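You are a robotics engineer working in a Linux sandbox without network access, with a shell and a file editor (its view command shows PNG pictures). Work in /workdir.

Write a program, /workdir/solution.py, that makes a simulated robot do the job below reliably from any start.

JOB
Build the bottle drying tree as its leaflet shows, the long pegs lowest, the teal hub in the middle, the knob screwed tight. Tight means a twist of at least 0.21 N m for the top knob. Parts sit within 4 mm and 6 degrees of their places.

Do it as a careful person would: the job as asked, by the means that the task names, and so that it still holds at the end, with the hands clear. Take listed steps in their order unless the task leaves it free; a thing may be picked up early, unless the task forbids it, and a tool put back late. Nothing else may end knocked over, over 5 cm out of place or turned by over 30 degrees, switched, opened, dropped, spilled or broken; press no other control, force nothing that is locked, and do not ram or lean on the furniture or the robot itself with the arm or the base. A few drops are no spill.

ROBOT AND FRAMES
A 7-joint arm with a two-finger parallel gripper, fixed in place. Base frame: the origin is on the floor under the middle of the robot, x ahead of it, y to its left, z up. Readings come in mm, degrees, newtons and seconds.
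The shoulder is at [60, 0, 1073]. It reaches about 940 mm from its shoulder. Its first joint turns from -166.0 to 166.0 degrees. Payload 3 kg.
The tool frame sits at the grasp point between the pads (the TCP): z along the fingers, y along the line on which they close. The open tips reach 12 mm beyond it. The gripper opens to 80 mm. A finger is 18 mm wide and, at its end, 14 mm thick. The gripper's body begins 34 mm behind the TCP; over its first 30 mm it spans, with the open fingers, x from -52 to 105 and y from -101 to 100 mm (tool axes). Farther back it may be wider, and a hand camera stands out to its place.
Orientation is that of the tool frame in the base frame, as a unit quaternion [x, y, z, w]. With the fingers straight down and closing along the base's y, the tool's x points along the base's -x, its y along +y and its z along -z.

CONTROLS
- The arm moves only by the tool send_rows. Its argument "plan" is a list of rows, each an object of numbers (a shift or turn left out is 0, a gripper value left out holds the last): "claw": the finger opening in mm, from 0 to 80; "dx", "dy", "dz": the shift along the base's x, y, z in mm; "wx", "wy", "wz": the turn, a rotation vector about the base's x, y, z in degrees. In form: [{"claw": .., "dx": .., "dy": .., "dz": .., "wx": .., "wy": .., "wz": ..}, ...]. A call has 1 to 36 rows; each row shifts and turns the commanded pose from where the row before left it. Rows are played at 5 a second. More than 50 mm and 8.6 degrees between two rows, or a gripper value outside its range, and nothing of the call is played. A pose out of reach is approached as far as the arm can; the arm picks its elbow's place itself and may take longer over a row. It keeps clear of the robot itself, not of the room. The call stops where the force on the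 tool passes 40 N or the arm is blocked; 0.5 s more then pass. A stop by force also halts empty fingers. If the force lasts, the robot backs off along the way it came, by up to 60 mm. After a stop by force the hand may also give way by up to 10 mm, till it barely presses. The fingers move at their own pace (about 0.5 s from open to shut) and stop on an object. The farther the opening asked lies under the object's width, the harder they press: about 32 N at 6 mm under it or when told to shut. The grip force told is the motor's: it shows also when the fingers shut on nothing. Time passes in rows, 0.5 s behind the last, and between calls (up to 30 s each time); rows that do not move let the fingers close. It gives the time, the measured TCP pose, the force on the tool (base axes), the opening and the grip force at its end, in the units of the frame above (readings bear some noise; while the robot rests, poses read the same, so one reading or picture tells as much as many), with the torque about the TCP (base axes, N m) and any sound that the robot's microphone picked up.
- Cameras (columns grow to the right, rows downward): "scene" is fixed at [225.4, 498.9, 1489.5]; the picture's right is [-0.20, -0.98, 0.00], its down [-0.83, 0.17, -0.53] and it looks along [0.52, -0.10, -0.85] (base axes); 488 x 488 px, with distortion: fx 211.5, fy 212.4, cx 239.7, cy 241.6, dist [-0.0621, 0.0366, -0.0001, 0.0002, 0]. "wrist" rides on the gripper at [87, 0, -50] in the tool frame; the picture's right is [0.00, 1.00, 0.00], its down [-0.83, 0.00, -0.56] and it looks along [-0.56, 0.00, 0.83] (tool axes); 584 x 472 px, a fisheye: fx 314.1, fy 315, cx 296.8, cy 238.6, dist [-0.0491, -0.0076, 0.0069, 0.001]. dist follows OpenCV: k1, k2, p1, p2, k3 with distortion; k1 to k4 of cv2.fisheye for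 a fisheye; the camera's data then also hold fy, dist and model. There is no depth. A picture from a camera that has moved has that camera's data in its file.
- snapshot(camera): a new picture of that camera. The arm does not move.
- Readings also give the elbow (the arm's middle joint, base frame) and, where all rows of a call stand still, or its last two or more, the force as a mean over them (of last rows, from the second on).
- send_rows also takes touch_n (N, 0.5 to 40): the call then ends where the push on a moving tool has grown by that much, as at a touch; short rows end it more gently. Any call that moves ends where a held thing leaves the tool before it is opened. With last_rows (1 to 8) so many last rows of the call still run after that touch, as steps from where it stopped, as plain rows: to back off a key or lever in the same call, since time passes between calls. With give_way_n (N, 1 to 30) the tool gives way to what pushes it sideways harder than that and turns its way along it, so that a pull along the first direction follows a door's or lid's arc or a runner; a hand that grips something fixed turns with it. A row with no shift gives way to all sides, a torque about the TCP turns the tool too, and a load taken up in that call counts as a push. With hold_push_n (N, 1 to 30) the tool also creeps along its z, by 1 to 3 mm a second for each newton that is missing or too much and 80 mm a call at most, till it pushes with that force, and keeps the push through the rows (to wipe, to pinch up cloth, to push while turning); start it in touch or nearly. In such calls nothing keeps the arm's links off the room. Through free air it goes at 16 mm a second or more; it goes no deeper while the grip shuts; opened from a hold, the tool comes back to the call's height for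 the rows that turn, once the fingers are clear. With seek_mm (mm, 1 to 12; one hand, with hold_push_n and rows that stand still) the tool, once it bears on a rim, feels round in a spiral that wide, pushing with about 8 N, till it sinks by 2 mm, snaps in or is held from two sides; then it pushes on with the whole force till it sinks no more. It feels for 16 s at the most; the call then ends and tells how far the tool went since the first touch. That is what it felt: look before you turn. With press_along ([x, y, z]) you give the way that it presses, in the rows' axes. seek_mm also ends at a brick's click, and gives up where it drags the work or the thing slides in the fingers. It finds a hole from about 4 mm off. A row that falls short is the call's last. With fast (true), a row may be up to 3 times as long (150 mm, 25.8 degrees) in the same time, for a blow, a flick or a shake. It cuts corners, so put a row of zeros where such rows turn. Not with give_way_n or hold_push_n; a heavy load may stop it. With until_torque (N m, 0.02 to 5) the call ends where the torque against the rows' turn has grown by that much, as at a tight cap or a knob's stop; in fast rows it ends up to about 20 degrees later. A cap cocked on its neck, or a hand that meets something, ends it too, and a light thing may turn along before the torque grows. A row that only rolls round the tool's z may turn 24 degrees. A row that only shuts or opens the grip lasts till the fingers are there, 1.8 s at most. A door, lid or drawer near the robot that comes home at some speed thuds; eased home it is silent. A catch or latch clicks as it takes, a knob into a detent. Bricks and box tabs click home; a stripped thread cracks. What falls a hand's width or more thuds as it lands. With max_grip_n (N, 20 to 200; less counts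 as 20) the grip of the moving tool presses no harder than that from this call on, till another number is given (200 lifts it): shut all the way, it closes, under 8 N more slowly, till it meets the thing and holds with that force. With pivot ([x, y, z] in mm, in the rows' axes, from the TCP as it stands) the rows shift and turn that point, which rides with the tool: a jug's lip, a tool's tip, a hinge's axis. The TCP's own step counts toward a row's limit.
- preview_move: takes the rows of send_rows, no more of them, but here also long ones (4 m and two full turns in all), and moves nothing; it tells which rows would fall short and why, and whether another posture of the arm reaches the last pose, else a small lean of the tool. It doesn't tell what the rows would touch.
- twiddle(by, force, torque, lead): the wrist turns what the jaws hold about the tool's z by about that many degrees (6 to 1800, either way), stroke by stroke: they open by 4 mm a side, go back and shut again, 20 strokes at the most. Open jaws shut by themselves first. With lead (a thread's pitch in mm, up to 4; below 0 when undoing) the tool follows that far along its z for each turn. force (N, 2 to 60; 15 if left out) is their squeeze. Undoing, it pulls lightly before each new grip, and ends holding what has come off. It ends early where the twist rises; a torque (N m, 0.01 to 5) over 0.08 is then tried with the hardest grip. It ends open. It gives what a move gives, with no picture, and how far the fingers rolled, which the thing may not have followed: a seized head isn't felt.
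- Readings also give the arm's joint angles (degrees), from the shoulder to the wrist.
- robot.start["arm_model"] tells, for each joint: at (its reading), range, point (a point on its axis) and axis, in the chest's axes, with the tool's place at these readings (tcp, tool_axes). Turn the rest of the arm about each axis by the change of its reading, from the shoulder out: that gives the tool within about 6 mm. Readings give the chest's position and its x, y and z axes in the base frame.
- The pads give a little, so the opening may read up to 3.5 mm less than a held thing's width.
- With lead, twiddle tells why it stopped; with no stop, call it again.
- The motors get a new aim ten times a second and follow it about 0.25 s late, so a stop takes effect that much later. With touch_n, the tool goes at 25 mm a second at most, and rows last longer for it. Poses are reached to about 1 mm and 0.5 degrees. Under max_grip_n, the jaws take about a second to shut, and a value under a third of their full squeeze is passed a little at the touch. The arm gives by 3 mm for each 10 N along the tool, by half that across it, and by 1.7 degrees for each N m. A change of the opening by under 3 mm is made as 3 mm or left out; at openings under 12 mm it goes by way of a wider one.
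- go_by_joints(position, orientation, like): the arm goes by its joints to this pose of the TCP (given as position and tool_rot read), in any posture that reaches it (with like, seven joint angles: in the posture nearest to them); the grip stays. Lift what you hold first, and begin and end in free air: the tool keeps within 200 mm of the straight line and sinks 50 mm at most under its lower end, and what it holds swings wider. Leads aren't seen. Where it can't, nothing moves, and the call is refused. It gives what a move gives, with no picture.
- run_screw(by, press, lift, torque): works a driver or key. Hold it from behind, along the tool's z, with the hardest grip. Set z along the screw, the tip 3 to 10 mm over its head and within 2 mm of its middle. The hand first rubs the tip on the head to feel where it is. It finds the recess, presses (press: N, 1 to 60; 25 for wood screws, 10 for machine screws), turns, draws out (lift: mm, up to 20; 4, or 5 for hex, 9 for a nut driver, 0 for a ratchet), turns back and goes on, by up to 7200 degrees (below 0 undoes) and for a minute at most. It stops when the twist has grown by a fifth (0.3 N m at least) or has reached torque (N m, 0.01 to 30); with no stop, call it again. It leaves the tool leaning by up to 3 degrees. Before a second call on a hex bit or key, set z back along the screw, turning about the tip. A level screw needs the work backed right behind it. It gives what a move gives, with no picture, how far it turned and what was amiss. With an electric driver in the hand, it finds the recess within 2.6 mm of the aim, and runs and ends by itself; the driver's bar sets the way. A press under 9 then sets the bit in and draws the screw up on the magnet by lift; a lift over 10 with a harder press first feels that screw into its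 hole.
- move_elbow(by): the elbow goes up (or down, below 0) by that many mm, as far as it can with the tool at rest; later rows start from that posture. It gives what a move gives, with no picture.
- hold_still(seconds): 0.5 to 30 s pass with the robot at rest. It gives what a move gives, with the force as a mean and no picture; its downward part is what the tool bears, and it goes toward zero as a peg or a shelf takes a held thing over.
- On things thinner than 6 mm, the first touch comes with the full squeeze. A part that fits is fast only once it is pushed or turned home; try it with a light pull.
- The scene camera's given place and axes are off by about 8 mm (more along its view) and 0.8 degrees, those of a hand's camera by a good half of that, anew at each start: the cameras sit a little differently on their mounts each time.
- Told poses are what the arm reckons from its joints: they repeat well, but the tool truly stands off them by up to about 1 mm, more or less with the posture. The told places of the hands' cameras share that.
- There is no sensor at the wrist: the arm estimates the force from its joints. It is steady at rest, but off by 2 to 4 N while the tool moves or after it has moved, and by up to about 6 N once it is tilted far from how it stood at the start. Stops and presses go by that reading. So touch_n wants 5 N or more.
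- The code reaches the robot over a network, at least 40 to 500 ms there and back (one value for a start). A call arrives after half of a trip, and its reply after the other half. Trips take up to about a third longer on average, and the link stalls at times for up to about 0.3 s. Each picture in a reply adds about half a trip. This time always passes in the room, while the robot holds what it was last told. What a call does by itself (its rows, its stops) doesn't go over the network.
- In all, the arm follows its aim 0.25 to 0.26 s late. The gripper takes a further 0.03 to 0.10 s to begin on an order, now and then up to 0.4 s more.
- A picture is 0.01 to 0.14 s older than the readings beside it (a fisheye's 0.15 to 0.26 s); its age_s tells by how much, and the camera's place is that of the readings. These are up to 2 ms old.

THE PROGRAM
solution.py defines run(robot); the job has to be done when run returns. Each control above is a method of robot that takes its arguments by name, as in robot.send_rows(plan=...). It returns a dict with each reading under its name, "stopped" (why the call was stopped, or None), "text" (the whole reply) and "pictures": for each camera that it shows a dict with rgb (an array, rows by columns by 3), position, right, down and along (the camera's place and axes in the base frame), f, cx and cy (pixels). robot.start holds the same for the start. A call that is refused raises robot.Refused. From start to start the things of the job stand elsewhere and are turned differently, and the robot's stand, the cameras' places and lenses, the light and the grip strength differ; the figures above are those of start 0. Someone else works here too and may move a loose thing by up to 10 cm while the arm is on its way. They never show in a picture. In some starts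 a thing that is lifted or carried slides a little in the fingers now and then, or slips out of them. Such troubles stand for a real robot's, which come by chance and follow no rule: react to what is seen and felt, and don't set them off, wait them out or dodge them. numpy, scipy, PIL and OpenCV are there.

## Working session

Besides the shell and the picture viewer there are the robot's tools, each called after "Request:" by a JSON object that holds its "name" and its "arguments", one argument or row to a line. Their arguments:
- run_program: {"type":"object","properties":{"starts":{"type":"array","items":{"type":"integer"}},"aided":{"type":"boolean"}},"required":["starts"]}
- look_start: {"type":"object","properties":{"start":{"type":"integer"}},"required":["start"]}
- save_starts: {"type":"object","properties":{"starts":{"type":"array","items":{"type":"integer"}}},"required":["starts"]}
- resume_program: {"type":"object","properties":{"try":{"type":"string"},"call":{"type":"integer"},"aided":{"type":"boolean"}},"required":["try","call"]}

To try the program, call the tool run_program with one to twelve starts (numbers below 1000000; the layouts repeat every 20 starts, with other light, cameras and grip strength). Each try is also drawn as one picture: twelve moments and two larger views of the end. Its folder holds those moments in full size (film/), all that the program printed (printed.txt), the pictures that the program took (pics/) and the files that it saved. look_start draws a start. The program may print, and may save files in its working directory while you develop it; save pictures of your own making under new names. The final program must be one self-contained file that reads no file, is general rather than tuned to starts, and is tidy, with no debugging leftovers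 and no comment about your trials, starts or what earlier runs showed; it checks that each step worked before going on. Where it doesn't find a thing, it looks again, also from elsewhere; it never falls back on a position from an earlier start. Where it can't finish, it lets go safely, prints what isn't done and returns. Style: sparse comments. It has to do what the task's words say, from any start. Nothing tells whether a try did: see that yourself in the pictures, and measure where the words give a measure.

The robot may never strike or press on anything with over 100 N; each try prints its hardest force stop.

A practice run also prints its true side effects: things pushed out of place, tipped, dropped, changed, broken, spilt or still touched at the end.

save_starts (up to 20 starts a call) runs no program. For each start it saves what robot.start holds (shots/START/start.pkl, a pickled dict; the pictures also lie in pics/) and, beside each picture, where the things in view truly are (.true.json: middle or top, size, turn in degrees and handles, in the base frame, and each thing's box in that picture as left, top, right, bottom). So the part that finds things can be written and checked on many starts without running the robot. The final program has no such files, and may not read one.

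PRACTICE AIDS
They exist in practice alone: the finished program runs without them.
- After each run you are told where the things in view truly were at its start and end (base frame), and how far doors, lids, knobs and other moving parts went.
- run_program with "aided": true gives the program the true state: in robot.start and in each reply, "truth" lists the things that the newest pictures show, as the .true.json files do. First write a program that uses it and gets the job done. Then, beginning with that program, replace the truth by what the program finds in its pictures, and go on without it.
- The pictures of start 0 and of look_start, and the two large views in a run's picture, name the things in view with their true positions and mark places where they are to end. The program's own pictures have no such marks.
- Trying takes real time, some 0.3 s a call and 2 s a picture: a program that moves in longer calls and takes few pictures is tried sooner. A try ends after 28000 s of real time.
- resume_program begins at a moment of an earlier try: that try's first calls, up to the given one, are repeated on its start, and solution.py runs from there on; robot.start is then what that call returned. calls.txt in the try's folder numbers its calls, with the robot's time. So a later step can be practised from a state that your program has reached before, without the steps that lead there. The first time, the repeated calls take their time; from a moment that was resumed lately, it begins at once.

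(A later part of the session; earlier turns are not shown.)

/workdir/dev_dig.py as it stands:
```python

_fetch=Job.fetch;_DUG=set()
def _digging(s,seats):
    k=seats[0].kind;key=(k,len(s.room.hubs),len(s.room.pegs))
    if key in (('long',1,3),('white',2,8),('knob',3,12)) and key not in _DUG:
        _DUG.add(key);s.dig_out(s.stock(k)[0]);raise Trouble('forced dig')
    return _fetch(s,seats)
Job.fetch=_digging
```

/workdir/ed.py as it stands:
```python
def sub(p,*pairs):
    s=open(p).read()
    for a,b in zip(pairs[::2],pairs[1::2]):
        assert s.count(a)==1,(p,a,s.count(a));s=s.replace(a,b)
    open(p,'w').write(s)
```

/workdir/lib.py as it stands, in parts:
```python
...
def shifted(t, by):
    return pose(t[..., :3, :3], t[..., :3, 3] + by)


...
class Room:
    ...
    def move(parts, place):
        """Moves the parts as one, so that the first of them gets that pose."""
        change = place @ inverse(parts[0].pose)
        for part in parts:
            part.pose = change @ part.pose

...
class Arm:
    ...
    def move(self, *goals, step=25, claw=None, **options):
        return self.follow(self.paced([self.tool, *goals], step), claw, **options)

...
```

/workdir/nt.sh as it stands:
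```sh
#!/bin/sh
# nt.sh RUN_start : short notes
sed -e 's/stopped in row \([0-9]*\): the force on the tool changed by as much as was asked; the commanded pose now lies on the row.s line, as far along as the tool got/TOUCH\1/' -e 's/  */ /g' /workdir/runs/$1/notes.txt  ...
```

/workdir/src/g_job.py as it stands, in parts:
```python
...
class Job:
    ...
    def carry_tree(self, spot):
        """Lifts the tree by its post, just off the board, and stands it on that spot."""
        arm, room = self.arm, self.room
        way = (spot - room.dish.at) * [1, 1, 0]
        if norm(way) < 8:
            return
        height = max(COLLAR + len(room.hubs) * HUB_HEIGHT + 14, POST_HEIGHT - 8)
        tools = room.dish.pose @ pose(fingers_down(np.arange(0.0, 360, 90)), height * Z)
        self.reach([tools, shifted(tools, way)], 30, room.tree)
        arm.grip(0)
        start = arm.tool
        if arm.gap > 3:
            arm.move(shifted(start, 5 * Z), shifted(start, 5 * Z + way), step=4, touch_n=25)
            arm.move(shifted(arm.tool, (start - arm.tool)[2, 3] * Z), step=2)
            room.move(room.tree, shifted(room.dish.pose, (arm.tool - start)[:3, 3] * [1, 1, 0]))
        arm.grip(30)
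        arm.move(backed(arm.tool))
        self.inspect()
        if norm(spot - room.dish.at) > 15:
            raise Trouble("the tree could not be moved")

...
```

Request:
{"name": "run_program", "arguments": {
  "starts": [126,132,133,134,135,139],
  "aided": true
}}

```text
start 126: the program ran to its end; ended at 1211 s after 460 calls; force stops 0; side effects: none; picture: runs/024_start126/film.png
truly, at the start (base frame, mm): long peg middle [187.0, 781.0, 824.0], turned -45.0 degrees; long peg middle [219.0, 750.0, 824.0], turned -45.0 degrees; long peg middle [219.0, 813.0, 824.0], turned -45.0 degrees; long peg middle [251.0, 781.0, 824.0], turned -45.0 degrees; peg hub middle [346.0, 750.0, 788.0], turned -45.0 degrees; short peg middle [548.0, 350.0, 807.0], turned -45.0 degrees; short peg middle [580.0, 318.0, 807.0], turned -45.0 degrees; short peg middle [580.0, 382.0, 807.0], turned -45.0 degrees; short peg middle [612.0, 350.0, 807.0], turned -45.0 degrees; peg hub middle [483.0, 291.0, 788.0], turned -133.0 degrees; short peg middle [612.0, 414.0, 807.0], turned -45.0 degrees; short peg middle [643.0, 382.0, 807.0], turned -45.0 degrees; short peg middle [643.0, 445.0, 807.0], turned -45.0 degrees; short peg middle [675.0, 414.0, 807.0], turned -45.0 degrees; peg hub middle [244.0, 633.0, 788.0], turned -45.0 degrees; top knob middle [606.0, 547.0, 773.0], turned 48.0 degrees
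truly, at the end (base frame, mm): long peg middle [403.0, 631.0, 845.0], turned 134.0 degrees; long peg middle [512.0, 565.0, 845.0], turned -149.0 degrees; long peg middle [424.0, 544.0, 845.0], turned 140.0 degrees; long peg middle [491.0, 652.0, 845.0], turned -135.0 degrees; peg hub middle [458.0, 598.0, 914.0], turned -32.0 degrees; short peg middle [430.0, 553.0, 935.0], turned -136.0 degrees; short peg middle [509.0, 610.0, 883.0], turned -152.0 degrees; short peg middle [485.0, 643.0, 935.0], turned 18.0 degrees; short peg middle [470.0, 547.0, 883.0], turned -139.0 degrees; peg hub middle [458.0, 598.0, 862.0], turned -32.0 degrees; short peg middle [413.0, 626.0, 935.0], turned -113.0 degrees; short peg middle [502.0, 571.0, 935.0], turned -171.0 degrees; short peg middle [406.0, 586.0, 883.0], turned 179.0 degrees; short peg middle [445.0, 650.0, 883.0], turned -36.0 degrees; peg hub middle [457.0, 598.0, 810.0], turned -121.0 degrees; top knob middle [457.0, 598.0, 951.0], turned 57.0 degrees
The drying tree is built and its knob is tight.

start 132: the program ran to its end; ended at 1347 s after 508 calls; force stops 0; side effects: none; picture: runs/024_start132/film.png
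truly, at the start (base frame, mm): long peg middle [223.0, 675.0, 824.0], turned -45.0 degrees; long peg middle [255.0, 643.0, 824.0], turned -45.0 degrees; long peg middle [255.0, 707.0, 824.0], turned -45.0 degrees; long peg middle [286.0, 675.0, 824.0], turned -45.0 degrees; peg hub middle [382.0, 643.0, 788.0], turned -45.0 degrees; short peg middle [583.0, 244.0, 807.0], turned -45.0 degrees; short peg middle [615.0, 212.0, 807.0], turned -45.0 degrees; short peg middle [615.0, 276.0, 807.0], turned -45.0 degrees; short peg middle [647.0, 244.0, 807.0], turned -45.0 degrees; peg hub middle [444.0, 274.0, 788.0], turned -33.0 degrees; short peg middle [647.0, 308.0, 807.0], turned -45.0 degrees; short peg middle [679.0, 276.0, 807.0], turned -45.0 degrees; short peg middle [679.0, 339.0, 807.0], turned -45.0 degrees; short peg middle [711.0, 308.0, 807.0], turned -45.0 degrees; peg hub middle [253.0, 474.0, 788.0], turned -154.0 degrees; top knob middle [632.0, 437.0, 773.0], turned -42.0 degrees
truly, at the end (base frame, mm): long peg middle [553.0, 548.0, 845.0], turned -38.0 degrees; long peg middle [460.0, 461.0, 845.0], turned -97.0 degrees; long peg middle [550.0, 458.0, 845.0], turned -128.0 degrees; long peg middle [463.0, 551.0, 845.0], turned -61.0 degrees; peg hub middle [507.0, 505.0, 914.0], turned -47.0 degrees; short peg middle [468.0, 469.0, 935.0], turned -56.0 degrees; short peg middle [471.0, 543.0, 935.0], turned 15.0 degrees; short peg middle [545.0, 541.0, 935.0], turned 105.0 degrees; short peg middle [543.0, 466.0, 935.0], turned -128.0 degrees; peg hub middle [506.0, 505.0, 862.0], turned -47.0 degrees; short peg middle [454.0, 507.0, 883.0], turned 12.0 degrees; short peg middle [505.0, 452.0, 883.0], turned -78.0 degrees; short peg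 middle [559.0, 503.0, 883.0], turned 79.0 degrees; short peg middle [508.0, 557.0, 883.0], turned 102.0 degrees; peg hub middle [506.0, 505.0, 810.0], turned -137.0 degrees; top knob middle [506.0, 505.0, 951.0], turned 49.0 degrees
The drying tree is built and its knob is tight.

start 133: the program ran to its end; ended at 1218 s after 422 calls; force stops 0; side effects: none; picture: runs/024_start133/film.png
truly, at the start (base frame, mm): long peg middle [152.0, 675.0, 824.0], turned -45.0 degrees; long peg middle [184.0, 644.0, 824.0], turned -45.0 degrees; long peg middle [184.0, 707.0, 824.0], turned -45.0 degrees; long peg middle [215.0, 675.0, 824.0], turned -45.0 degrees; peg hub middle [311.0, 644.0, 788.0], turned -45.0 degrees; short peg middle [513.0, 244.0, 807.0], turned -45.0 degrees; short peg middle [544.0, 212.0, 807.0], turned -45.0 degrees; short peg middle [544.0, 276.0, 807.0], turned -45.0 degrees; short peg middle [576.0, 244.0, 807.0], turned -45.0 degrees; peg hub middle [451.0, 209.0, 788.0], turned -150.0 degrees; short peg middle [576.0, 308.0, 807.0], turned -45.0 degrees; short peg middle [608.0, 276.0, 807.0], turned -45.0 degrees; short peg middle [608.0, 340.0, 807.0], turned -45.0 degrees; short peg middle [640.0, 308.0, 807.0], turned -45.0 degrees; peg hub middle [208.0, 527.0, 788.0], turned -45.0 degrees; top knob middle [532.0, 435.0, 773.0], turned -119.0 degrees
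truly, at the end (base frame, mm): long peg middle [467.0, 549.0, 845.0], turned -37.0 degrees; long peg middle [375.0, 461.0, 845.0], turned -96.0 degrees; long peg middle [465.0, 460.0, 845.0], turned -127.0 degrees; long peg middle [378.0, 551.0, 845.0], turned -50.0 degrees; peg hub middle [421.0, 505.0, 914.0], turned -43.0 degrees; short peg middle [385.0, 467.0, 935.0], turned -52.0 degrees; short peg middle [460.0, 470.0, 935.0], turned -57.0 degrees; short peg middle [457.0, 544.0, 935.0], turned 88.0 degrees; short peg middle [382.0, 541.0, 935.0], turned 19.0 degrees; peg hub middle [421.0, 506.0, 862.0], turned -136.0 degrees; short peg middle [474.0, 505.0, 883.0], turned 62.0 degrees; short peg middle [369.0, 506.0, 883.0], turned 50.0 degrees; short peg middle [422.0, 559.0, 883.0], turned 103.0 degrees; short peg middle [420.0, 453.0, 883.0], turned -105.0 degrees; peg hub middle [421.0, 505.0, 810.0], turned -46.0 degrees; top knob middle [421.0, 505.0, 951.0], turned -37.0 degrees
The drying tree is built and its knob is tight.

start 134: the program ran to its end; ended at 1293 s after 405 calls; force stops 0; side effects: none; picture: runs/024_start134/film.png
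truly, at the start (base frame, mm): long peg middle [152.0, 605.0, 824.0], turned -45.0 degrees; long peg middle [184.0, 573.0, 824.0], turned -45.0 degrees; long peg middle [184.0, 636.0, 824.0], turned -45.0 degrees; long peg middle [215.0, 605.0, 824.0], turned -45.0 degrees; peg hub middle [311.0, 573.0, 788.0], turned -45.0 degrees; short peg middle [513.0, 173.0, 807.0], turned -45.0 degrees; short peg middle [544.0, 142.0, 807.0], turned -45.0 degrees; short peg middle [544.0, 205.0, 807.0], turned -45.0 degrees; short peg middle [576.0, 173.0, 807.0], turned -45.0 degrees; peg hub middle [352.0, 246.0, 788.0], turned 5.0 degrees; short peg middle [576.0, 237.0, 807.0], turned -45.0 degrees; short peg middle [608.0, 205.0, 807.0], turned -45.0 degrees; short peg middle [608.0, 269.0, 807.0], turned -45.0 degrees; short peg middle [640.0, 237.0, 807.0], turned -45.0 degrees; peg hub middle [208.0, 456.0, 788.0], turned -45.0 degrees; top knob middle [587.0, 382.0, 773.0], turned 6.0 degrees
truly, at the end (base frame, mm): long peg middle [377.0, 389.0, 845.0], turned -129.0 degrees; long peg middle [375.0, 478.0, 845.0], turned -30.0 degrees; long peg middle [465.0, 479.0, 845.0], turned -17.0 degrees; long peg middle [466.0, 390.0, 845.0], turned -126.0 degrees; peg hub middle [421.0, 434.0, 914.0], turned -44.0 degrees; short peg middle [459.0, 398.0, 935.0], turned -57.0 degrees; short peg middle [382.0, 471.0, 935.0], turned 38.0 degrees; short peg middle [384.0, 396.0, 935.0], turned -35.0 degrees; short peg middle [457.0, 472.0, 935.0], turned 128.0 degrees; peg hub middle [421.0, 434.0, 862.0], turned 48.0 degrees; short peg middle [418.0, 486.0, 883.0], turned 101.0 degrees; short peg middle [473.0, 437.0, 883.0], turned 65.0 degrees; short peg middle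 [423.0, 381.0, 883.0], turned -101.0 degrees; short peg middle [368.0, 431.0, 883.0], turned 65.0 degrees; peg hub middle [421.0, 434.0, 810.0], turned -44.0 degrees; top knob middle [421.0, 434.0, 951.0], turned 30.0 degrees
The drying tree is built and its knob is tight.

start 135: the program ran to its end; ended at 1167 s after 437 calls; force stops 0; side effects: none; picture: runs/024_start135/film.png
truly, at the start (base frame, mm): long peg middle [223.0, 746.0, 824.0], turned -45.0 degrees; long peg middle [255.0, 714.0, 824.0], turned -45.0 degrees; long peg middle [255.0, 778.0, 824.0], turned -45.0 degrees; long peg middle [286.0, 746.0, 824.0], turned -45.0 degrees; peg hub middle [382.0, 714.0, 788.0], turned -45.0 degrees; short peg middle [583.0, 315.0, 807.0], turned -45.0 degrees; short peg middle [615.0, 283.0, 807.0], turned -45.0 degrees; short peg middle [615.0, 346.0, 807.0], turned -45.0 degrees; short peg middle [647.0, 315.0, 807.0], turned -45.0 degrees; peg hub middle [479.0, 320.0, 788.0], turned -91.0 degrees; short peg middle [647.0, 378.0, 807.0], turned -45.0 degrees; short peg middle [679.0, 346.0, 807.0], turned -45.0 degrees; short peg middle [679.0, 410.0, 807.0], turned -45.0 degrees; short peg middle [711.0, 378.0, 807.0], turned -45.0 degrees; peg hub middle [251.0, 538.0, 788.0], turned 81.0 degrees; top knob middle [652.0, 499.0, 773.0], turned -71.0 degrees
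truly, at the end (base frame, mm): long peg middle [434.0, 527.0, 845.0], turned -159.0 degrees; long peg middle [539.0, 600.0, 845.0], turned -105.0 degrees; long peg middle [450.0, 616.0, 845.0], turned -69.0 degrees; long peg middle [523.0, 511.0, 845.0], turned -117.0 degrees; peg hub middle [487.0, 564.0, 914.0], turned -56.0 degrees; short peg middle [517.0, 520.0, 935.0], turned 7.0 degrees; short peg middle [497.0, 615.0, 883.0], turned -87.0 degrees; short peg middle [457.0, 607.0, 935.0], turned 62.0 degrees; short peg middle [539.0, 553.0, 883.0], turned -92.0 degrees; peg hub middle [487.0, 564.0, 862.0], turned -146.0 degrees; short peg middle [444.0, 534.0, 935.0], turned -65.0 degrees; short peg middle [531.0, 593.0, 935.0], turned -132.0 degrees; short peg middle [477.0, 512.0, 883.0], turned -87.0 degrees; short peg middle [435.0, 574.0, 883.0], turned 51.0 degrees; peg hub middle [487.0, 563.0, 810.0], turned 35.0 degrees; top knob middle [487.0, 564.0, 951.0], turned -78.0 degrees
The drying tree is built and its knob is tight.

start 139: the program ran to its end; ended at 1191 s after 404 calls; force stops 0; side effects: none; picture: runs/024_start139/film.png
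truly, at the start (base frame, mm): long peg middle [116.0, 569.0, 824.0], turned -45.0 degrees; long peg middle [148.0, 537.0, 824.0], turned -45.0 degrees; long peg middle [148.0, 601.0, 824.0], turned -45.0 degrees; long peg middle [180.0, 569.0, 824.0], turned -45.0 degrees; peg hub middle [276.0, 538.0, 788.0], turned -45.0 degrees; short peg middle [477.0, 138.0, 807.0], turned -45.0 degrees; short peg middle [509.0, 106.0, 807.0], turned -45.0 degrees; short peg middle [509.0, 170.0, 807.0], turned -45.0 degrees; short peg middle [541.0, 138.0, 807.0], turned -45.0 degrees; peg hub middle [357.0, 154.0, 788.0], turned -33.0 degrees; short peg middle [541.0, 202.0, 807.0], turned -45.0 degrees; short peg middle [573.0, 170.0, 807.0], turned -45.0 degrees; short peg middle [573.0, 234.0, 807.0], turned -45.0 degrees; short peg middle [604.0, 202.0, 807.0], turned -45.0 degrees; peg hub middle [173.0, 421.0, 788.0], turned -45.0 degrees; top knob middle [504.0, 309.0, 773.0], turned -35.0 degrees
truly, at the end (base frame, mm): long peg middle [328.0, 353.0, 845.0], turned -164.0 degrees; long peg middle [351.0, 440.0, 845.0], turned -46.0 degrees; long peg middle [415.0, 331.0, 845.0], turned -141.0 degrees; long peg middle [438.0, 417.0, 845.0], turned -164.0 degrees; peg hub middle [383.0, 386.0, 914.0], turned -60.0 degrees; short peg middle [410.0, 340.0, 935.0], turned -74.0 degrees; short peg middle [356.0, 431.0, 935.0], turned -45.0 degrees; short peg middle [337.0, 359.0, 935.0], turned -51.0 degrees; short peg middle [428.0, 412.0, 935.0], turned 93.0 degrees; peg hub middle [383.0, 386.0, 862.0], turned -59.0 degrees; short peg middle [434.0, 373.0, 883.0], turned -69.0 degrees; short peg middle [396.0, 437.0, 883.0], turned -10.0 degrees; short peg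 middle [370.0, 335.0, 883.0], turned -118.0 degrees; short peg middle [332.0, 399.0, 883.0], turned 48.0 degrees; peg hub middle [383.0, 385.0, 810.0], turned -150.0 degrees; top knob middle [383.0, 385.0, 951.0], turned 31.0 degrees
The drying tree is built and its knob is tight.
```

```bash
cd /workdir; for s in 126 132 133 134 135 139; do echo "== $s"; ./nt.sh 024_start$s 130 | grep -E "carr|place_for|TROUBLE|tightened| ! " | grep -v -E "TOUCH h=|forced dig|twist|torque" | cut -d' ' -f4- | head -40; done
```

```text
== 126
v35 place_for_tree long [219.4 813.2 824. ] [ 84.2 -85.5 0. ]
v35 carry [ 84.2 -85.5 0. ] 44.55
v38 carried [ 0.4 0.9 -0.6] 44.25
v43 carry [-84.6 84.6 0.6] 44.25
v46 carried [ 0.3 0.3 -0.7] 43.97
v70 place_for_tree white [347. 749.1 787.2] [ 12.6 -155.9 0.7]
v70 carry [ 12.6 -155.9 0.7] 43.97
v73 carried [-0.4 0. -1.1] 43.45
v76 carry [-12.5 155.7 1.1] 43.45
v79 carried [ 0.7 -0.1 -0.7] 43.14
place_for_tree knob [258.5 669.7 772.7] [ 83.5 -85.4 0.7]
carry [ 83.5 -85.4 0.7] 43.14
carried [ 0.1 2.5 -1.1] 46.53
carry [-84.3 83. 1.1] 46.53
TROUBLE Trouble('the tree could not be moved')
carry [-5.8 24.7 0.6] 150.15
TROUBLE Trouble('the tree could not be moved')
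carry [-5. 24.1 0.1] -30.79
carried [ 1.3 -13.7 -0.2] -30.85
! None [-0.3 -2.2 0.9] [457.1 598.7 958.3] 47.20 980.00 q3 -2
! None [-1.2 -1.3 1. ] [457.2 598.2 954.9] 47.50 960.00 q3 0
tightened True
== 132
v28 place_for_tree long [286. 672.6 824.9] [ 86.3 -83.4 -0. ]
v28 carry [ 86.3 -83.4 -0. ] 45.97
v31 carried [ 0.8 -0.4 -0.8] 47.88
v34 carry [-87.1 83.8 0.8] 47.88
v37 carried [-0.1 0.9 -0.7] 49.38
v64 place_for_tree white [382.2 641.9 788.2] [ 16.9 -156.2 0.7]
v64 carry [ 16.9 -156.2 0.7] 49.38
v67 carried [-0.9 -0.6 -0.6] 51.17
v70 carry [-15.9 155.9 0.6] 51.17
v73 carried [ 1.6 -0.1 -0.6] 53.13
place_for_tree knob [322.5 529. 773. ] [ 84.7 -83.3 0.6]
carry [ 84.7 -83.3 0.6] 53.13
TROUBLE Trouble('the tree could not be moved')
carry [ 3.5 -27.4 0.5] -114.98
TROUBLE Trouble('the tree could not be moved')
carry [ -5.2 -29.4 0.4] -120.66
TROUBLE Trouble('the tree could not be moved')
carry [-89.4 55. 0.5] -29.65
TROUBLE Trouble('the base was not found')
carry [-13.3 1.2 -0. ] -29.65
TROUBLE Trouble('the tree could not be moved')
carry [-15.1 -2.6 0.1] -132.81
carried [14.7 -1.1 -0.2] -136.35
TROUBLE Trouble('the tree could not be moved')
! None [ 0. 0.1 -0.5] [507.2 503.3 959. ] 47.30 1120.00 q3 -2
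! None [ 0. 0.7 -1. ] [507.8 502.7 955.8] 47.10 970.00 q3 1
tightened True
== 133
v10 ! stopped in row 7: the held thing left the tool; the commanded pose is now the measured one [-2.8 1.3 1.6] [208.7 527.
v10 TROUBLE Trouble('the white hub slipped out of the fingers')
v39 place_for_tree long [215.4 675.3 824.8] [ 84.5 -85.2 0. ]
v39 carry [ 84.5 -85.2 0. ] 44.78
v42 carried [-0.7 0.7 -0.1] 45.07
v45 carry [-83.9 84.5 0.1] 45.07
v48 carried [-0.6 0.2 -0.4] 45.35
v72 place_for_tree white [311.2 643.3 788.4] [ 14.2 -155.8 0.4]
v72 carry [ 14.2 -155.8 0.4] 45.35
v75 carried [ 2.1 -1.2 -0.3] 45.20
v78 carry [-15.6 156.8 0.3] 45.20
carried [-0.2 0.5 -0.5] 45.01
place_for_tree knob [251.3 534.6 773.5] [ 84.8 -85.7 0.5]
carry [ 84.8 -85.7 0.5] 45.01
carried [-0.2 -1.1 -0.8] 44.41
carry [-84.3 86.3 0.8] 44.41
carried [ 0.6 -0.3 -0.6] 44.64
! None [-0.2 -0.5 -2. ] [420.7 505.8 958.8] 48.20 1040.00 q3 7
! None [-0.9 -0.9 0.1] [421.1 505.4 955.6] 47.90 960.00 q3 8
tightened True
== 134
v28 place_for_tree long [182.5 572.5 824.5] [ 85.7 -84. 0. ]
v28 carry [ 85.7 -84. 0. ] 45.59
v31 carried [ 1.6 1.4 -0.7] 46.00
v34 carry [-87.3 82.6 0.7] 46.00
v37 carried [ 1. 1.3 -1. ] 46.52
v61 place_for_tree white [309.7 572.7 788.3] [ 14.8 -156.7 1. ]
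v61 carry [ 14.8 -156.7 1. ] 46.52
v64 carried [ 1.4 0.5 -0.6] 46.84
v67 carry [-17.1 154.9 0.6] 46.84
v70 carried [ 0.9 2.1 -0.6] 47.13
place_for_tree knob [221.6 489.7 773.1] [ 84.9 -86. 0.6]
carry [ 84.9 -86. 0.6] 47.13
carried [-1. -1.4 -0.7] 46.75
carry [-84.7 85.3 0.7] 46.75
carried [ 0.3 -0.9 -0.7] 46.76
! None [ 0.5 -0.2 0.4] [420.5 433.9 958.4] 48.40 930.00 q3 12
! None [-0.9 0.3 0.2] [420.7 433.3 955.5] 47.30 960.00 q3 14
tightened True
== 135
v12 TROUBLE Trouble('the white hub was no longer where it had been')
v39 place_for_tree long [253.6 777.7 824.6] [ 84.6 -85.1 0. ]
v39 carry [ 84.6 -85.1 0. ] 44.84
v42 carried [ 0.7 1.2 -0.7] 45.29
v45 carry [-85.3 83.9 0.7] 45.29
v48 carried [ 1.4 0.2 -0.8] 45.76
v72 place_for_tree white [381.1 714.3 788.4] [ 12.3 -155.8 0.8]
v72 carry [ 12.3 -155.8 0.8] 45.76
v75 carried [-1.1 -0.4 -1. ] 46.12
v78 carry [-12.6 156. 1. ] 46.12
v81 carried [ 1.2 1. -0.5] 46.31
place_for_tree knob [293.6 633.8 772.8] [ 83.4 -86.1 0.5]
carry [ 83.4 -86.1 0.5] 46.31
carried [-10.6 10.5 -0.3] 43.40
carry [-74. 74.5 0.3] 43.40
TROUBLE Trouble('the tree could not be moved')
carry [-13.3 13.8 0.7] 48.89
carried [ -4.3 -12.2 -0.7] 34.89
! None [-1.6 -1.5 1.8] [486.7 564.1 958.4] 47.10 1110.00 q3 -5
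! None [-0.5 0.5 1.2] [486.5 564. 954.6] 47.10 970.00 q3 -2
tightened True
== 139
v28 place_for_tree long [148.1 536.7 824.8] [ 85.5 -84.2 0. ]
v28 carry [ 85.5 -84.2 0. ] -44.57
v31 carried [-1.5 1. -0.4] -44.15
v34 carry [-84. 83.2 0.4] -44.15
v37 carried [ 0.1 1. -0.4] -43.89
v62 place_for_tree white [275.7 537.1 788.5] [ 15.2 -156.4 0.4]
v62 carry [ 15.2 -156.4 0.4] -43.89
v65 carried [ 2.3 -0.2 -0.7] -43.30
v68 carry [-17.6 155.7 0.7] -43.30
v71 carried [ 2.5 0.1 -0.4] -42.84
place_for_tree knob [219.2 458.3 773.1] [ 83. -84.3 0.4]
carry [ 83. -84.3 0.4] -42.84
carried [ 2.1 0.4 -0.5] -42.98
carry [-87.6 83.8 0.5] -42.98
carried [ -2.1 -14.2 -0.4] -149.91
! None [-0.3 1.3 0.3] [383.1 385.2 959.2] 48.50 1110.00 q3 21
! None [-0.2 0.6 1. ] [383.2 385. 953.9] 47.20 960.00 q3 22
tightened True
```

```bash
cd /workdir && python3 - <<'EOF'
from ed import sub
sub('src/g_job.py',"arm.move(shifted(start, 5 * Z), shifted(start, 5 * Z + way), step=4, touch_n=25)","arm.move(shifted(start, 14 * Z), shifted(start, 14 * Z + way), step=4, touch_n=25)")
sub('dev_dig.py',"(('long',1,3),('white',2,8),('knob',3,12))","(('short',3,11),('knob',3,12))")
EOF
./build.sh dev_log.py dev_dig.py
```

```text
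(no output)
```

Request:
{"name": "run_program", "arguments": {
  "starts": [126,132,135,139,136,137],
  "aided": true
}}

```text
start 126: the program ran to its end; ended at 1026 s after 392 calls; force stops 0; side effects: none; picture: runs/025_start126/film.png
truly, at the start (base frame, mm): long peg middle [187.0, 781.0, 824.0], turned -45.0 degrees; long peg middle [219.0, 750.0, 824.0], turned -45.0 degrees; long peg middle [219.0, 813.0, 824.0], turned -45.0 degrees; long peg middle [251.0, 781.0, 824.0], turned -45.0 degrees; peg hub middle [346.0, 750.0, 788.0], turned -45.0 degrees; short peg middle [548.0, 350.0, 807.0], turned -45.0 degrees; short peg middle [580.0, 318.0, 807.0], turned -45.0 degrees; short peg middle [580.0, 382.0, 807.0], turned -45.0 degrees; short peg middle [612.0, 350.0, 807.0], turned -45.0 degrees; peg hub middle [483.0, 291.0, 788.0], turned -133.0 degrees; short peg middle [612.0, 414.0, 807.0], turned -45.0 degrees; short peg middle [643.0, 382.0, 807.0], turned -45.0 degrees; short peg middle [643.0, 445.0, 807.0], turned -45.0 degrees; short peg middle [675.0, 414.0, 807.0], turned -45.0 degrees; peg hub middle [244.0, 633.0, 788.0], turned -45.0 degrees; top knob middle [606.0, 547.0, 773.0], turned 48.0 degrees
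truly, at the end (base frame, mm): long peg middle [412.0, 567.0, 845.0], turned -148.0 degrees; long peg middle [500.0, 658.0, 845.0], turned -80.0 degrees; long peg middle [502.0, 569.0, 845.0], turned -143.0 degrees; long peg middle [411.0, 657.0, 845.0], turned -58.0 degrees; peg hub middle [457.0, 613.0, 914.0], turned -44.0 degrees; short peg middle [495.0, 576.0, 935.0], turned -58.0 degrees; short peg middle [457.0, 665.0, 883.0], turned -76.0 degrees; short peg middle [418.0, 649.0, 935.0], turned 74.0 degrees; short peg middle [509.0, 612.0, 883.0], turned -63.0 degrees; peg hub middle [457.0, 613.0, 862.0], turned 45.0 degrees; short peg middle [420.0, 574.0, 935.0], turned -35.0 degrees; short peg middle [493.0, 651.0, 935.0], turned -93.0 degrees; short peg middle [456.0, 560.0, 883.0], turned -91.0 degrees; short peg middle [404.0, 613.0, 883.0], turned 52.0 degrees; peg hub middle [457.0, 613.0, 810.0], turned -44.0 degrees; top knob middle [457.0, 612.0, 951.0], turned 42.0 degrees
The drying tree is built and its knob is tight.

start 132: the program ran to its end; ended at 973 s after 357 calls; force stops 0; side effects: none; picture: runs/025_start132/film.png
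truly, at the start (base frame, mm): long peg middle [223.0, 675.0, 824.0], turned -45.0 degrees; long peg middle [255.0, 643.0, 824.0], turned -45.0 degrees; long peg middle [255.0, 707.0, 824.0], turned -45.0 degrees; long peg middle [286.0, 675.0, 824.0], turned -45.0 degrees; peg hub middle [382.0, 643.0, 788.0], turned -45.0 degrees; short peg middle [583.0, 244.0, 807.0], turned -45.0 degrees; short peg middle [615.0, 212.0, 807.0], turned -45.0 degrees; short peg middle [615.0, 276.0, 807.0], turned -45.0 degrees; short peg middle [647.0, 244.0, 807.0], turned -45.0 degrees; peg hub middle [444.0, 274.0, 788.0], turned -33.0 degrees; short peg middle [647.0, 308.0, 807.0], turned -45.0 degrees; short peg middle [679.0, 276.0, 807.0], turned -45.0 degrees; short peg middle [679.0, 339.0, 807.0], turned -45.0 degrees; short peg middle [711.0, 308.0, 807.0], turned -45.0 degrees; peg hub middle [253.0, 474.0, 788.0], turned -154.0 degrees; top knob middle [632.0, 437.0, 773.0], turned -42.0 degrees
truly, at the end (base frame, mm): long peg middle [539.0, 548.0, 845.0], turned -38.0 degrees; long peg middle [446.0, 461.0, 845.0], turned -96.0 degrees; long peg middle [536.0, 459.0, 845.0], turned -128.0 degrees; long peg middle [449.0, 551.0, 845.0], turned -32.0 degrees; peg hub middle [492.0, 505.0, 914.0], turned -46.0 degrees; short peg middle [454.0, 468.0, 935.0], turned -55.0 degrees; short peg middle [529.0, 467.0, 935.0], turned -86.0 degrees; short peg middle [530.0, 541.0, 935.0], turned 102.0 degrees; short peg middle [456.0, 543.0, 935.0], turned 16.0 degrees; peg hub middle [492.0, 505.0, 862.0], turned -47.0 degrees; short peg middle [440.0, 507.0, 883.0], turned 38.0 degrees; short peg middle [490.0, 452.0, 883.0], turned -93.0 degrees; short peg middle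 [494.0, 558.0, 883.0], turned 102.0 degrees; short peg middle [545.0, 503.0, 883.0], turned -168.0 degrees; peg hub middle [492.0, 505.0, 810.0], turned -137.0 degrees; top knob middle [492.0, 505.0, 951.0], turned 64.0 degrees
The drying tree is built and its knob is tight.

start 135: the program ran to its end; ended at 1072 s after 401 calls; force stops 0; side effects: none; picture: runs/025_start135/film.png
truly, at the start (base frame, mm): long peg middle [223.0, 746.0, 824.0], turned -45.0 degrees; long peg middle [255.0, 714.0, 824.0], turned -45.0 degrees; long peg middle [255.0, 778.0, 824.0], turned -45.0 degrees; long peg middle [286.0, 746.0, 824.0], turned -45.0 degrees; peg hub middle [382.0, 714.0, 788.0], turned -45.0 degrees; short peg middle [583.0, 315.0, 807.0], turned -45.0 degrees; short peg middle [615.0, 283.0, 807.0], turned -45.0 degrees; short peg middle [615.0, 346.0, 807.0], turned -45.0 degrees; short peg middle [647.0, 315.0, 807.0], turned -45.0 degrees; peg hub middle [479.0, 320.0, 788.0], turned -91.0 degrees; short peg middle [647.0, 378.0, 807.0], turned -45.0 degrees; short peg middle [679.0, 346.0, 807.0], turned -45.0 degrees; short peg middle [679.0, 410.0, 807.0], turned -45.0 degrees; short peg middle [711.0, 378.0, 807.0], turned -45.0 degrees; peg hub middle [251.0, 538.0, 788.0], turned 81.0 degrees; top knob middle [652.0, 499.0, 773.0], turned -71.0 degrees
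truly, at the end (base frame, mm): long peg middle [447.0, 532.0, 845.0], turned -149.0 degrees; long peg middle [537.0, 622.0, 845.0], turned -74.0 degrees; long peg middle [447.0, 621.0, 845.0], turned -44.0 degrees; long peg middle [537.0, 532.0, 845.0], turned -107.0 degrees; peg hub middle [492.0, 577.0, 914.0], turned -44.0 degrees; short peg middle [529.0, 540.0, 935.0], turned -85.0 degrees; short peg middle [493.0, 629.0, 883.0], turned -77.0 degrees; short peg middle [454.0, 614.0, 935.0], turned 73.0 degrees; short peg middle [544.0, 575.0, 883.0], turned -64.0 degrees; peg hub middle [492.0, 577.0, 862.0], turned -137.0 degrees; short peg middle [455.0, 539.0, 935.0], turned -36.0 degrees; short peg middle [529.0, 614.0, 935.0], turned -94.0 degrees; short peg middle [490.0, 524.0, 883.0], turned -89.0 degrees; short peg middle [439.0, 578.0, 883.0], turned 55.0 degrees; peg hub middle [492.0, 577.0, 810.0], turned -45.0 degrees; top knob middle [491.0, 577.0, 951.0], turned -61.0 degrees
The drying tree is built and its knob is tight.

start 139: the program ran to its end; ended at 1191 s after 416 calls; force stops 0; side effects: none; picture: runs/025_start139/film.png
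truly, at the start (base frame, mm): long peg middle [116.0, 569.0, 824.0], turned -45.0 degrees; long peg middle [148.0, 537.0, 824.0], turned -45.0 degrees; long peg middle [148.0, 601.0, 824.0], turned -45.0 degrees; long peg middle [180.0, 569.0, 824.0], turned -45.0 degrees; peg hub middle [276.0, 538.0, 788.0], turned -45.0 degrees; short peg middle [477.0, 138.0, 807.0], turned -45.0 degrees; short peg middle [509.0, 106.0, 807.0], turned -45.0 degrees; short peg middle [509.0, 170.0, 807.0], turned -45.0 degrees; short peg middle [541.0, 138.0, 807.0], turned -45.0 degrees; peg hub middle [357.0, 154.0, 788.0], turned -33.0 degrees; short peg middle [541.0, 202.0, 807.0], turned -45.0 degrees; short peg middle [573.0, 170.0, 807.0], turned -45.0 degrees; short peg middle [573.0, 234.0, 807.0], turned -45.0 degrees; short peg middle [604.0, 202.0, 807.0], turned -45.0 degrees; peg hub middle [173.0, 421.0, 788.0], turned -45.0 degrees; top knob middle [504.0, 309.0, 773.0], turned -35.0 degrees
truly, at the end (base frame, mm): long peg middle [342.0, 354.0, 845.0], turned -130.0 degrees; long peg middle [342.0, 444.0, 845.0], turned -31.0 degrees; long peg middle [431.0, 354.0, 845.0], turned -126.0 degrees; long peg middle [431.0, 444.0, 845.0], turned -149.0 degrees; peg hub middle [386.0, 399.0, 914.0], turned -45.0 degrees; short peg middle [423.0, 361.0, 935.0], turned -31.0 degrees; short peg middle [349.0, 436.0, 935.0], turned 36.0 degrees; short peg middle [349.0, 361.0, 935.0], turned -54.0 degrees; short peg middle [423.0, 436.0, 935.0], turned 107.0 degrees; peg hub middle [386.0, 399.0, 862.0], turned -45.0 degrees; short peg middle [438.0, 398.0, 883.0], turned -54.0 degrees; short peg middle [386.0, 451.0, 883.0], turned 2.0 degrees; short peg middle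 [386.0, 346.0, 883.0], turned -104.0 degrees; short peg middle [333.0, 399.0, 883.0], turned 62.0 degrees; peg hub middle [386.0, 399.0, 810.0], turned -135.0 degrees; top knob middle [386.0, 399.0, 951.0], turned -39.0 degrees
The drying tree is built and its knob is tight.

start 136: the program ran to its end; ended at 1191 s after 372 calls; force stops 0; side effects: none; picture: runs/025_start136/film.png
truly, at the start (base frame, mm): long peg middle [223.0, 675.0, 824.0], turned -45.0 degrees; long peg middle [255.0, 643.0, 824.0], turned -45.0 degrees; long peg middle [255.0, 707.0, 824.0], turned -45.0 degrees; long peg middle [286.0, 675.0, 824.0], turned -45.0 degrees; peg hub middle [382.0, 643.0, 788.0], turned -45.0 degrees; short peg middle [583.0, 244.0, 807.0], turned -45.0 degrees; short peg middle [615.0, 212.0, 807.0], turned -45.0 degrees; short peg middle [615.0, 276.0, 807.0], turned -45.0 degrees; short peg middle [647.0, 244.0, 807.0], turned -45.0 degrees; peg hub middle [482.0, 260.0, 788.0], turned -108.0 degrees; short peg middle [647.0, 308.0, 807.0], turned -45.0 degrees; short peg middle [679.0, 276.0, 807.0], turned -45.0 degrees; short peg middle [679.0, 339.0, 807.0], turned -45.0 degrees; short peg middle [711.0, 308.0, 807.0], turned -45.0 degrees; peg hub middle [279.0, 527.0, 788.0], turned -45.0 degrees; top knob middle [625.0, 400.0, 773.0], turned 87.0 degrees
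truly, at the end (base frame, mm): long peg middle [538.0, 552.0, 845.0], turned -36.0 degrees; long peg middle [448.0, 462.0, 845.0], turned -95.0 degrees; long peg middle [538.0, 462.0, 845.0], turned -107.0 degrees; long peg middle [448.0, 552.0, 845.0], turned -31.0 degrees; peg hub middle [493.0, 507.0, 914.0], turned -45.0 degrees; short peg middle [455.0, 470.0, 935.0], turned -54.0 degrees; short peg middle [530.0, 470.0, 935.0], turned -59.0 degrees; short peg middle [530.0, 544.0, 935.0], turned 98.0 degrees; short peg middle [456.0, 545.0, 935.0], turned 36.0 degrees; peg hub middle [493.0, 507.0, 862.0], turned -136.0 degrees; short peg middle [440.0, 508.0, 883.0], turned 40.0 degrees; short peg middle [492.0, 454.0, 883.0], turned -76.0 degrees; short peg middle [493.0, 560.0, 883.0], turned 75.0 degrees; short peg middle [545.0, 507.0, 883.0], turned 88.0 degrees; peg hub middle [493.0, 507.0, 810.0], turned -45.0 degrees; top knob middle [492.0, 507.0, 951.0], turned 166.0 degrees
The drying tree is built and its knob is tight.

start 137: the program ran to its end; ended at 1072 s after 373 calls; force stops 0; side effects: none; picture: runs/025_start137/film.png
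truly, at the start (base frame, mm): long peg middle [258.0, 640.0, 824.0], turned -45.0 degrees; long peg middle [290.0, 608.0, 824.0], turned -45.0 degrees; long peg middle [290.0, 672.0, 824.0], turned -45.0 degrees; long peg middle [322.0, 640.0, 824.0], turned -45.0 degrees; peg hub middle [417.0, 608.0, 788.0], turned -45.0 degrees; short peg middle [619.0, 209.0, 807.0], turned -45.0 degrees; short peg middle [651.0, 177.0, 807.0], turned -45.0 degrees; short peg middle [651.0, 240.0, 807.0], turned -45.0 degrees; short peg middle [682.0, 209.0, 807.0], turned -45.0 degrees; peg hub middle [466.0, 320.0, 788.0], turned 149.0 degrees; short peg middle [682.0, 272.0, 807.0], turned -45.0 degrees; short peg middle [714.0, 240.0, 807.0], turned -45.0 degrees; short peg middle [714.0, 304.0, 807.0], turned -45.0 degrees; short peg middle [746.0, 272.0, 807.0], turned -45.0 degrees; peg hub middle [301.0, 457.0, 788.0], turned 169.0 degrees; top knob middle [680.0, 431.0, 773.0], turned 67.0 degrees
truly, at the end (base frame, mm): long peg middle [572.0, 515.0, 845.0], turned -36.0 degrees; long peg middle [482.0, 514.0, 845.0], turned -39.0 degrees; long peg middle [482.0, 425.0, 845.0], turned -73.0 degrees; long peg middle [572.0, 425.0, 845.0], turned -107.0 degrees; peg hub middle [527.0, 470.0, 914.0], turned -45.0 degrees; short peg middle [564.0, 507.0, 935.0], turned -54.0 degrees; short peg middle [527.0, 523.0, 883.0], turned -76.0 degrees; short peg middle [490.0, 432.0, 935.0], turned -54.0 degrees; short peg middle [565.0, 433.0, 935.0], turned -30.0 degrees; peg hub middle [527.0, 470.0, 862.0], turned 134.0 degrees; short peg middle [474.0, 470.0, 883.0], turned -4.0 degrees; short peg middle [489.0, 507.0, 935.0], turned -4.0 degrees; short peg middle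 [580.0, 469.0, 883.0], turned 62.0 degrees; short peg middle [526.0, 417.0, 883.0], turned -76.0 degrees; peg hub middle [527.0, 470.0, 810.0], turned 135.0 degrees; top knob middle [527.0, 470.0, 951.0], turned 155.0 degrees
The drying tree is built and its knob is tight.
```

```bash
cd /workdir && ls && ls runs 2>/dev/null | tail -5; cat build.sh nt.sh; wc -l src/*.py; awk 'length>120' src/*.py
```

```text
a.txt
b.txt
build.sh
cal.pkl
dev_dig.py
dev_drop.py
dev_log.py
dev_survey.py
dv.py
ed.py
explore_011.py
fake.py
fit.py
geo.py
lib.py
lib_old.py
m1.py
m2.py
m3.py
mv.py
nt.sh
pics
runs
sheet.py
shots
sol_022.py
solution.py
src
src_021
src_022
src_old
src_push
start0
stuck0.pkl
stuck1.pkl
t1.py
t10.py
t11.py
t12.py
t13.py
t14.py
t15.py
t16.py
t17.py
t18.py
t19.py
t2.py
t20.py
t21.py
t22.py
t23.py
t24.py
t25.py
t26.py
t27.py
t28.py
t29.py
t3.py
t30.py
t31.py
t32.py
t33.py
t34.py
t35.py
t36.py
t37.py
t38.py
t39.py
t4.py
t40.py
t41.py
t42.py
t43.py
t44.py
t45.py
t46.py
t47.py
t48.py
t5.py
t6.py
t7.py
t8.py
t9.py
tab.py
w8.py
025_start132
025_start135
025_start136
025_start137
025_start139
#!/bin/sh
# build.sh [extra files]: src/*.py -> solution.py (extra files are appended for development only)
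cd /workdir && cat src/[a-z]_*.py > lib.py && cat lib.py "$@" > solution.py && python3 -c "import solution"
#!/bin/sh
# nt.sh RUN_start : short notes
sed -e 's/stopped in row \([0-9]*\): the force on the tool changed by as much as was asked; the commanded pose now lies on the row.s line, as far along as the tool got/TOUCH\1/' -e 's/  */ /g' /workdir/runs/$1/notes.txt | cut -c1-${2:-230}
  170 src/a_base.py
  189 src/b_shapes.py
  157 src/c_vision.py
  193 src/d_arm.py
  256 src/e_finding.py
  186 src/f_planning.py
  529 src/g_job.py
 1680 total
```

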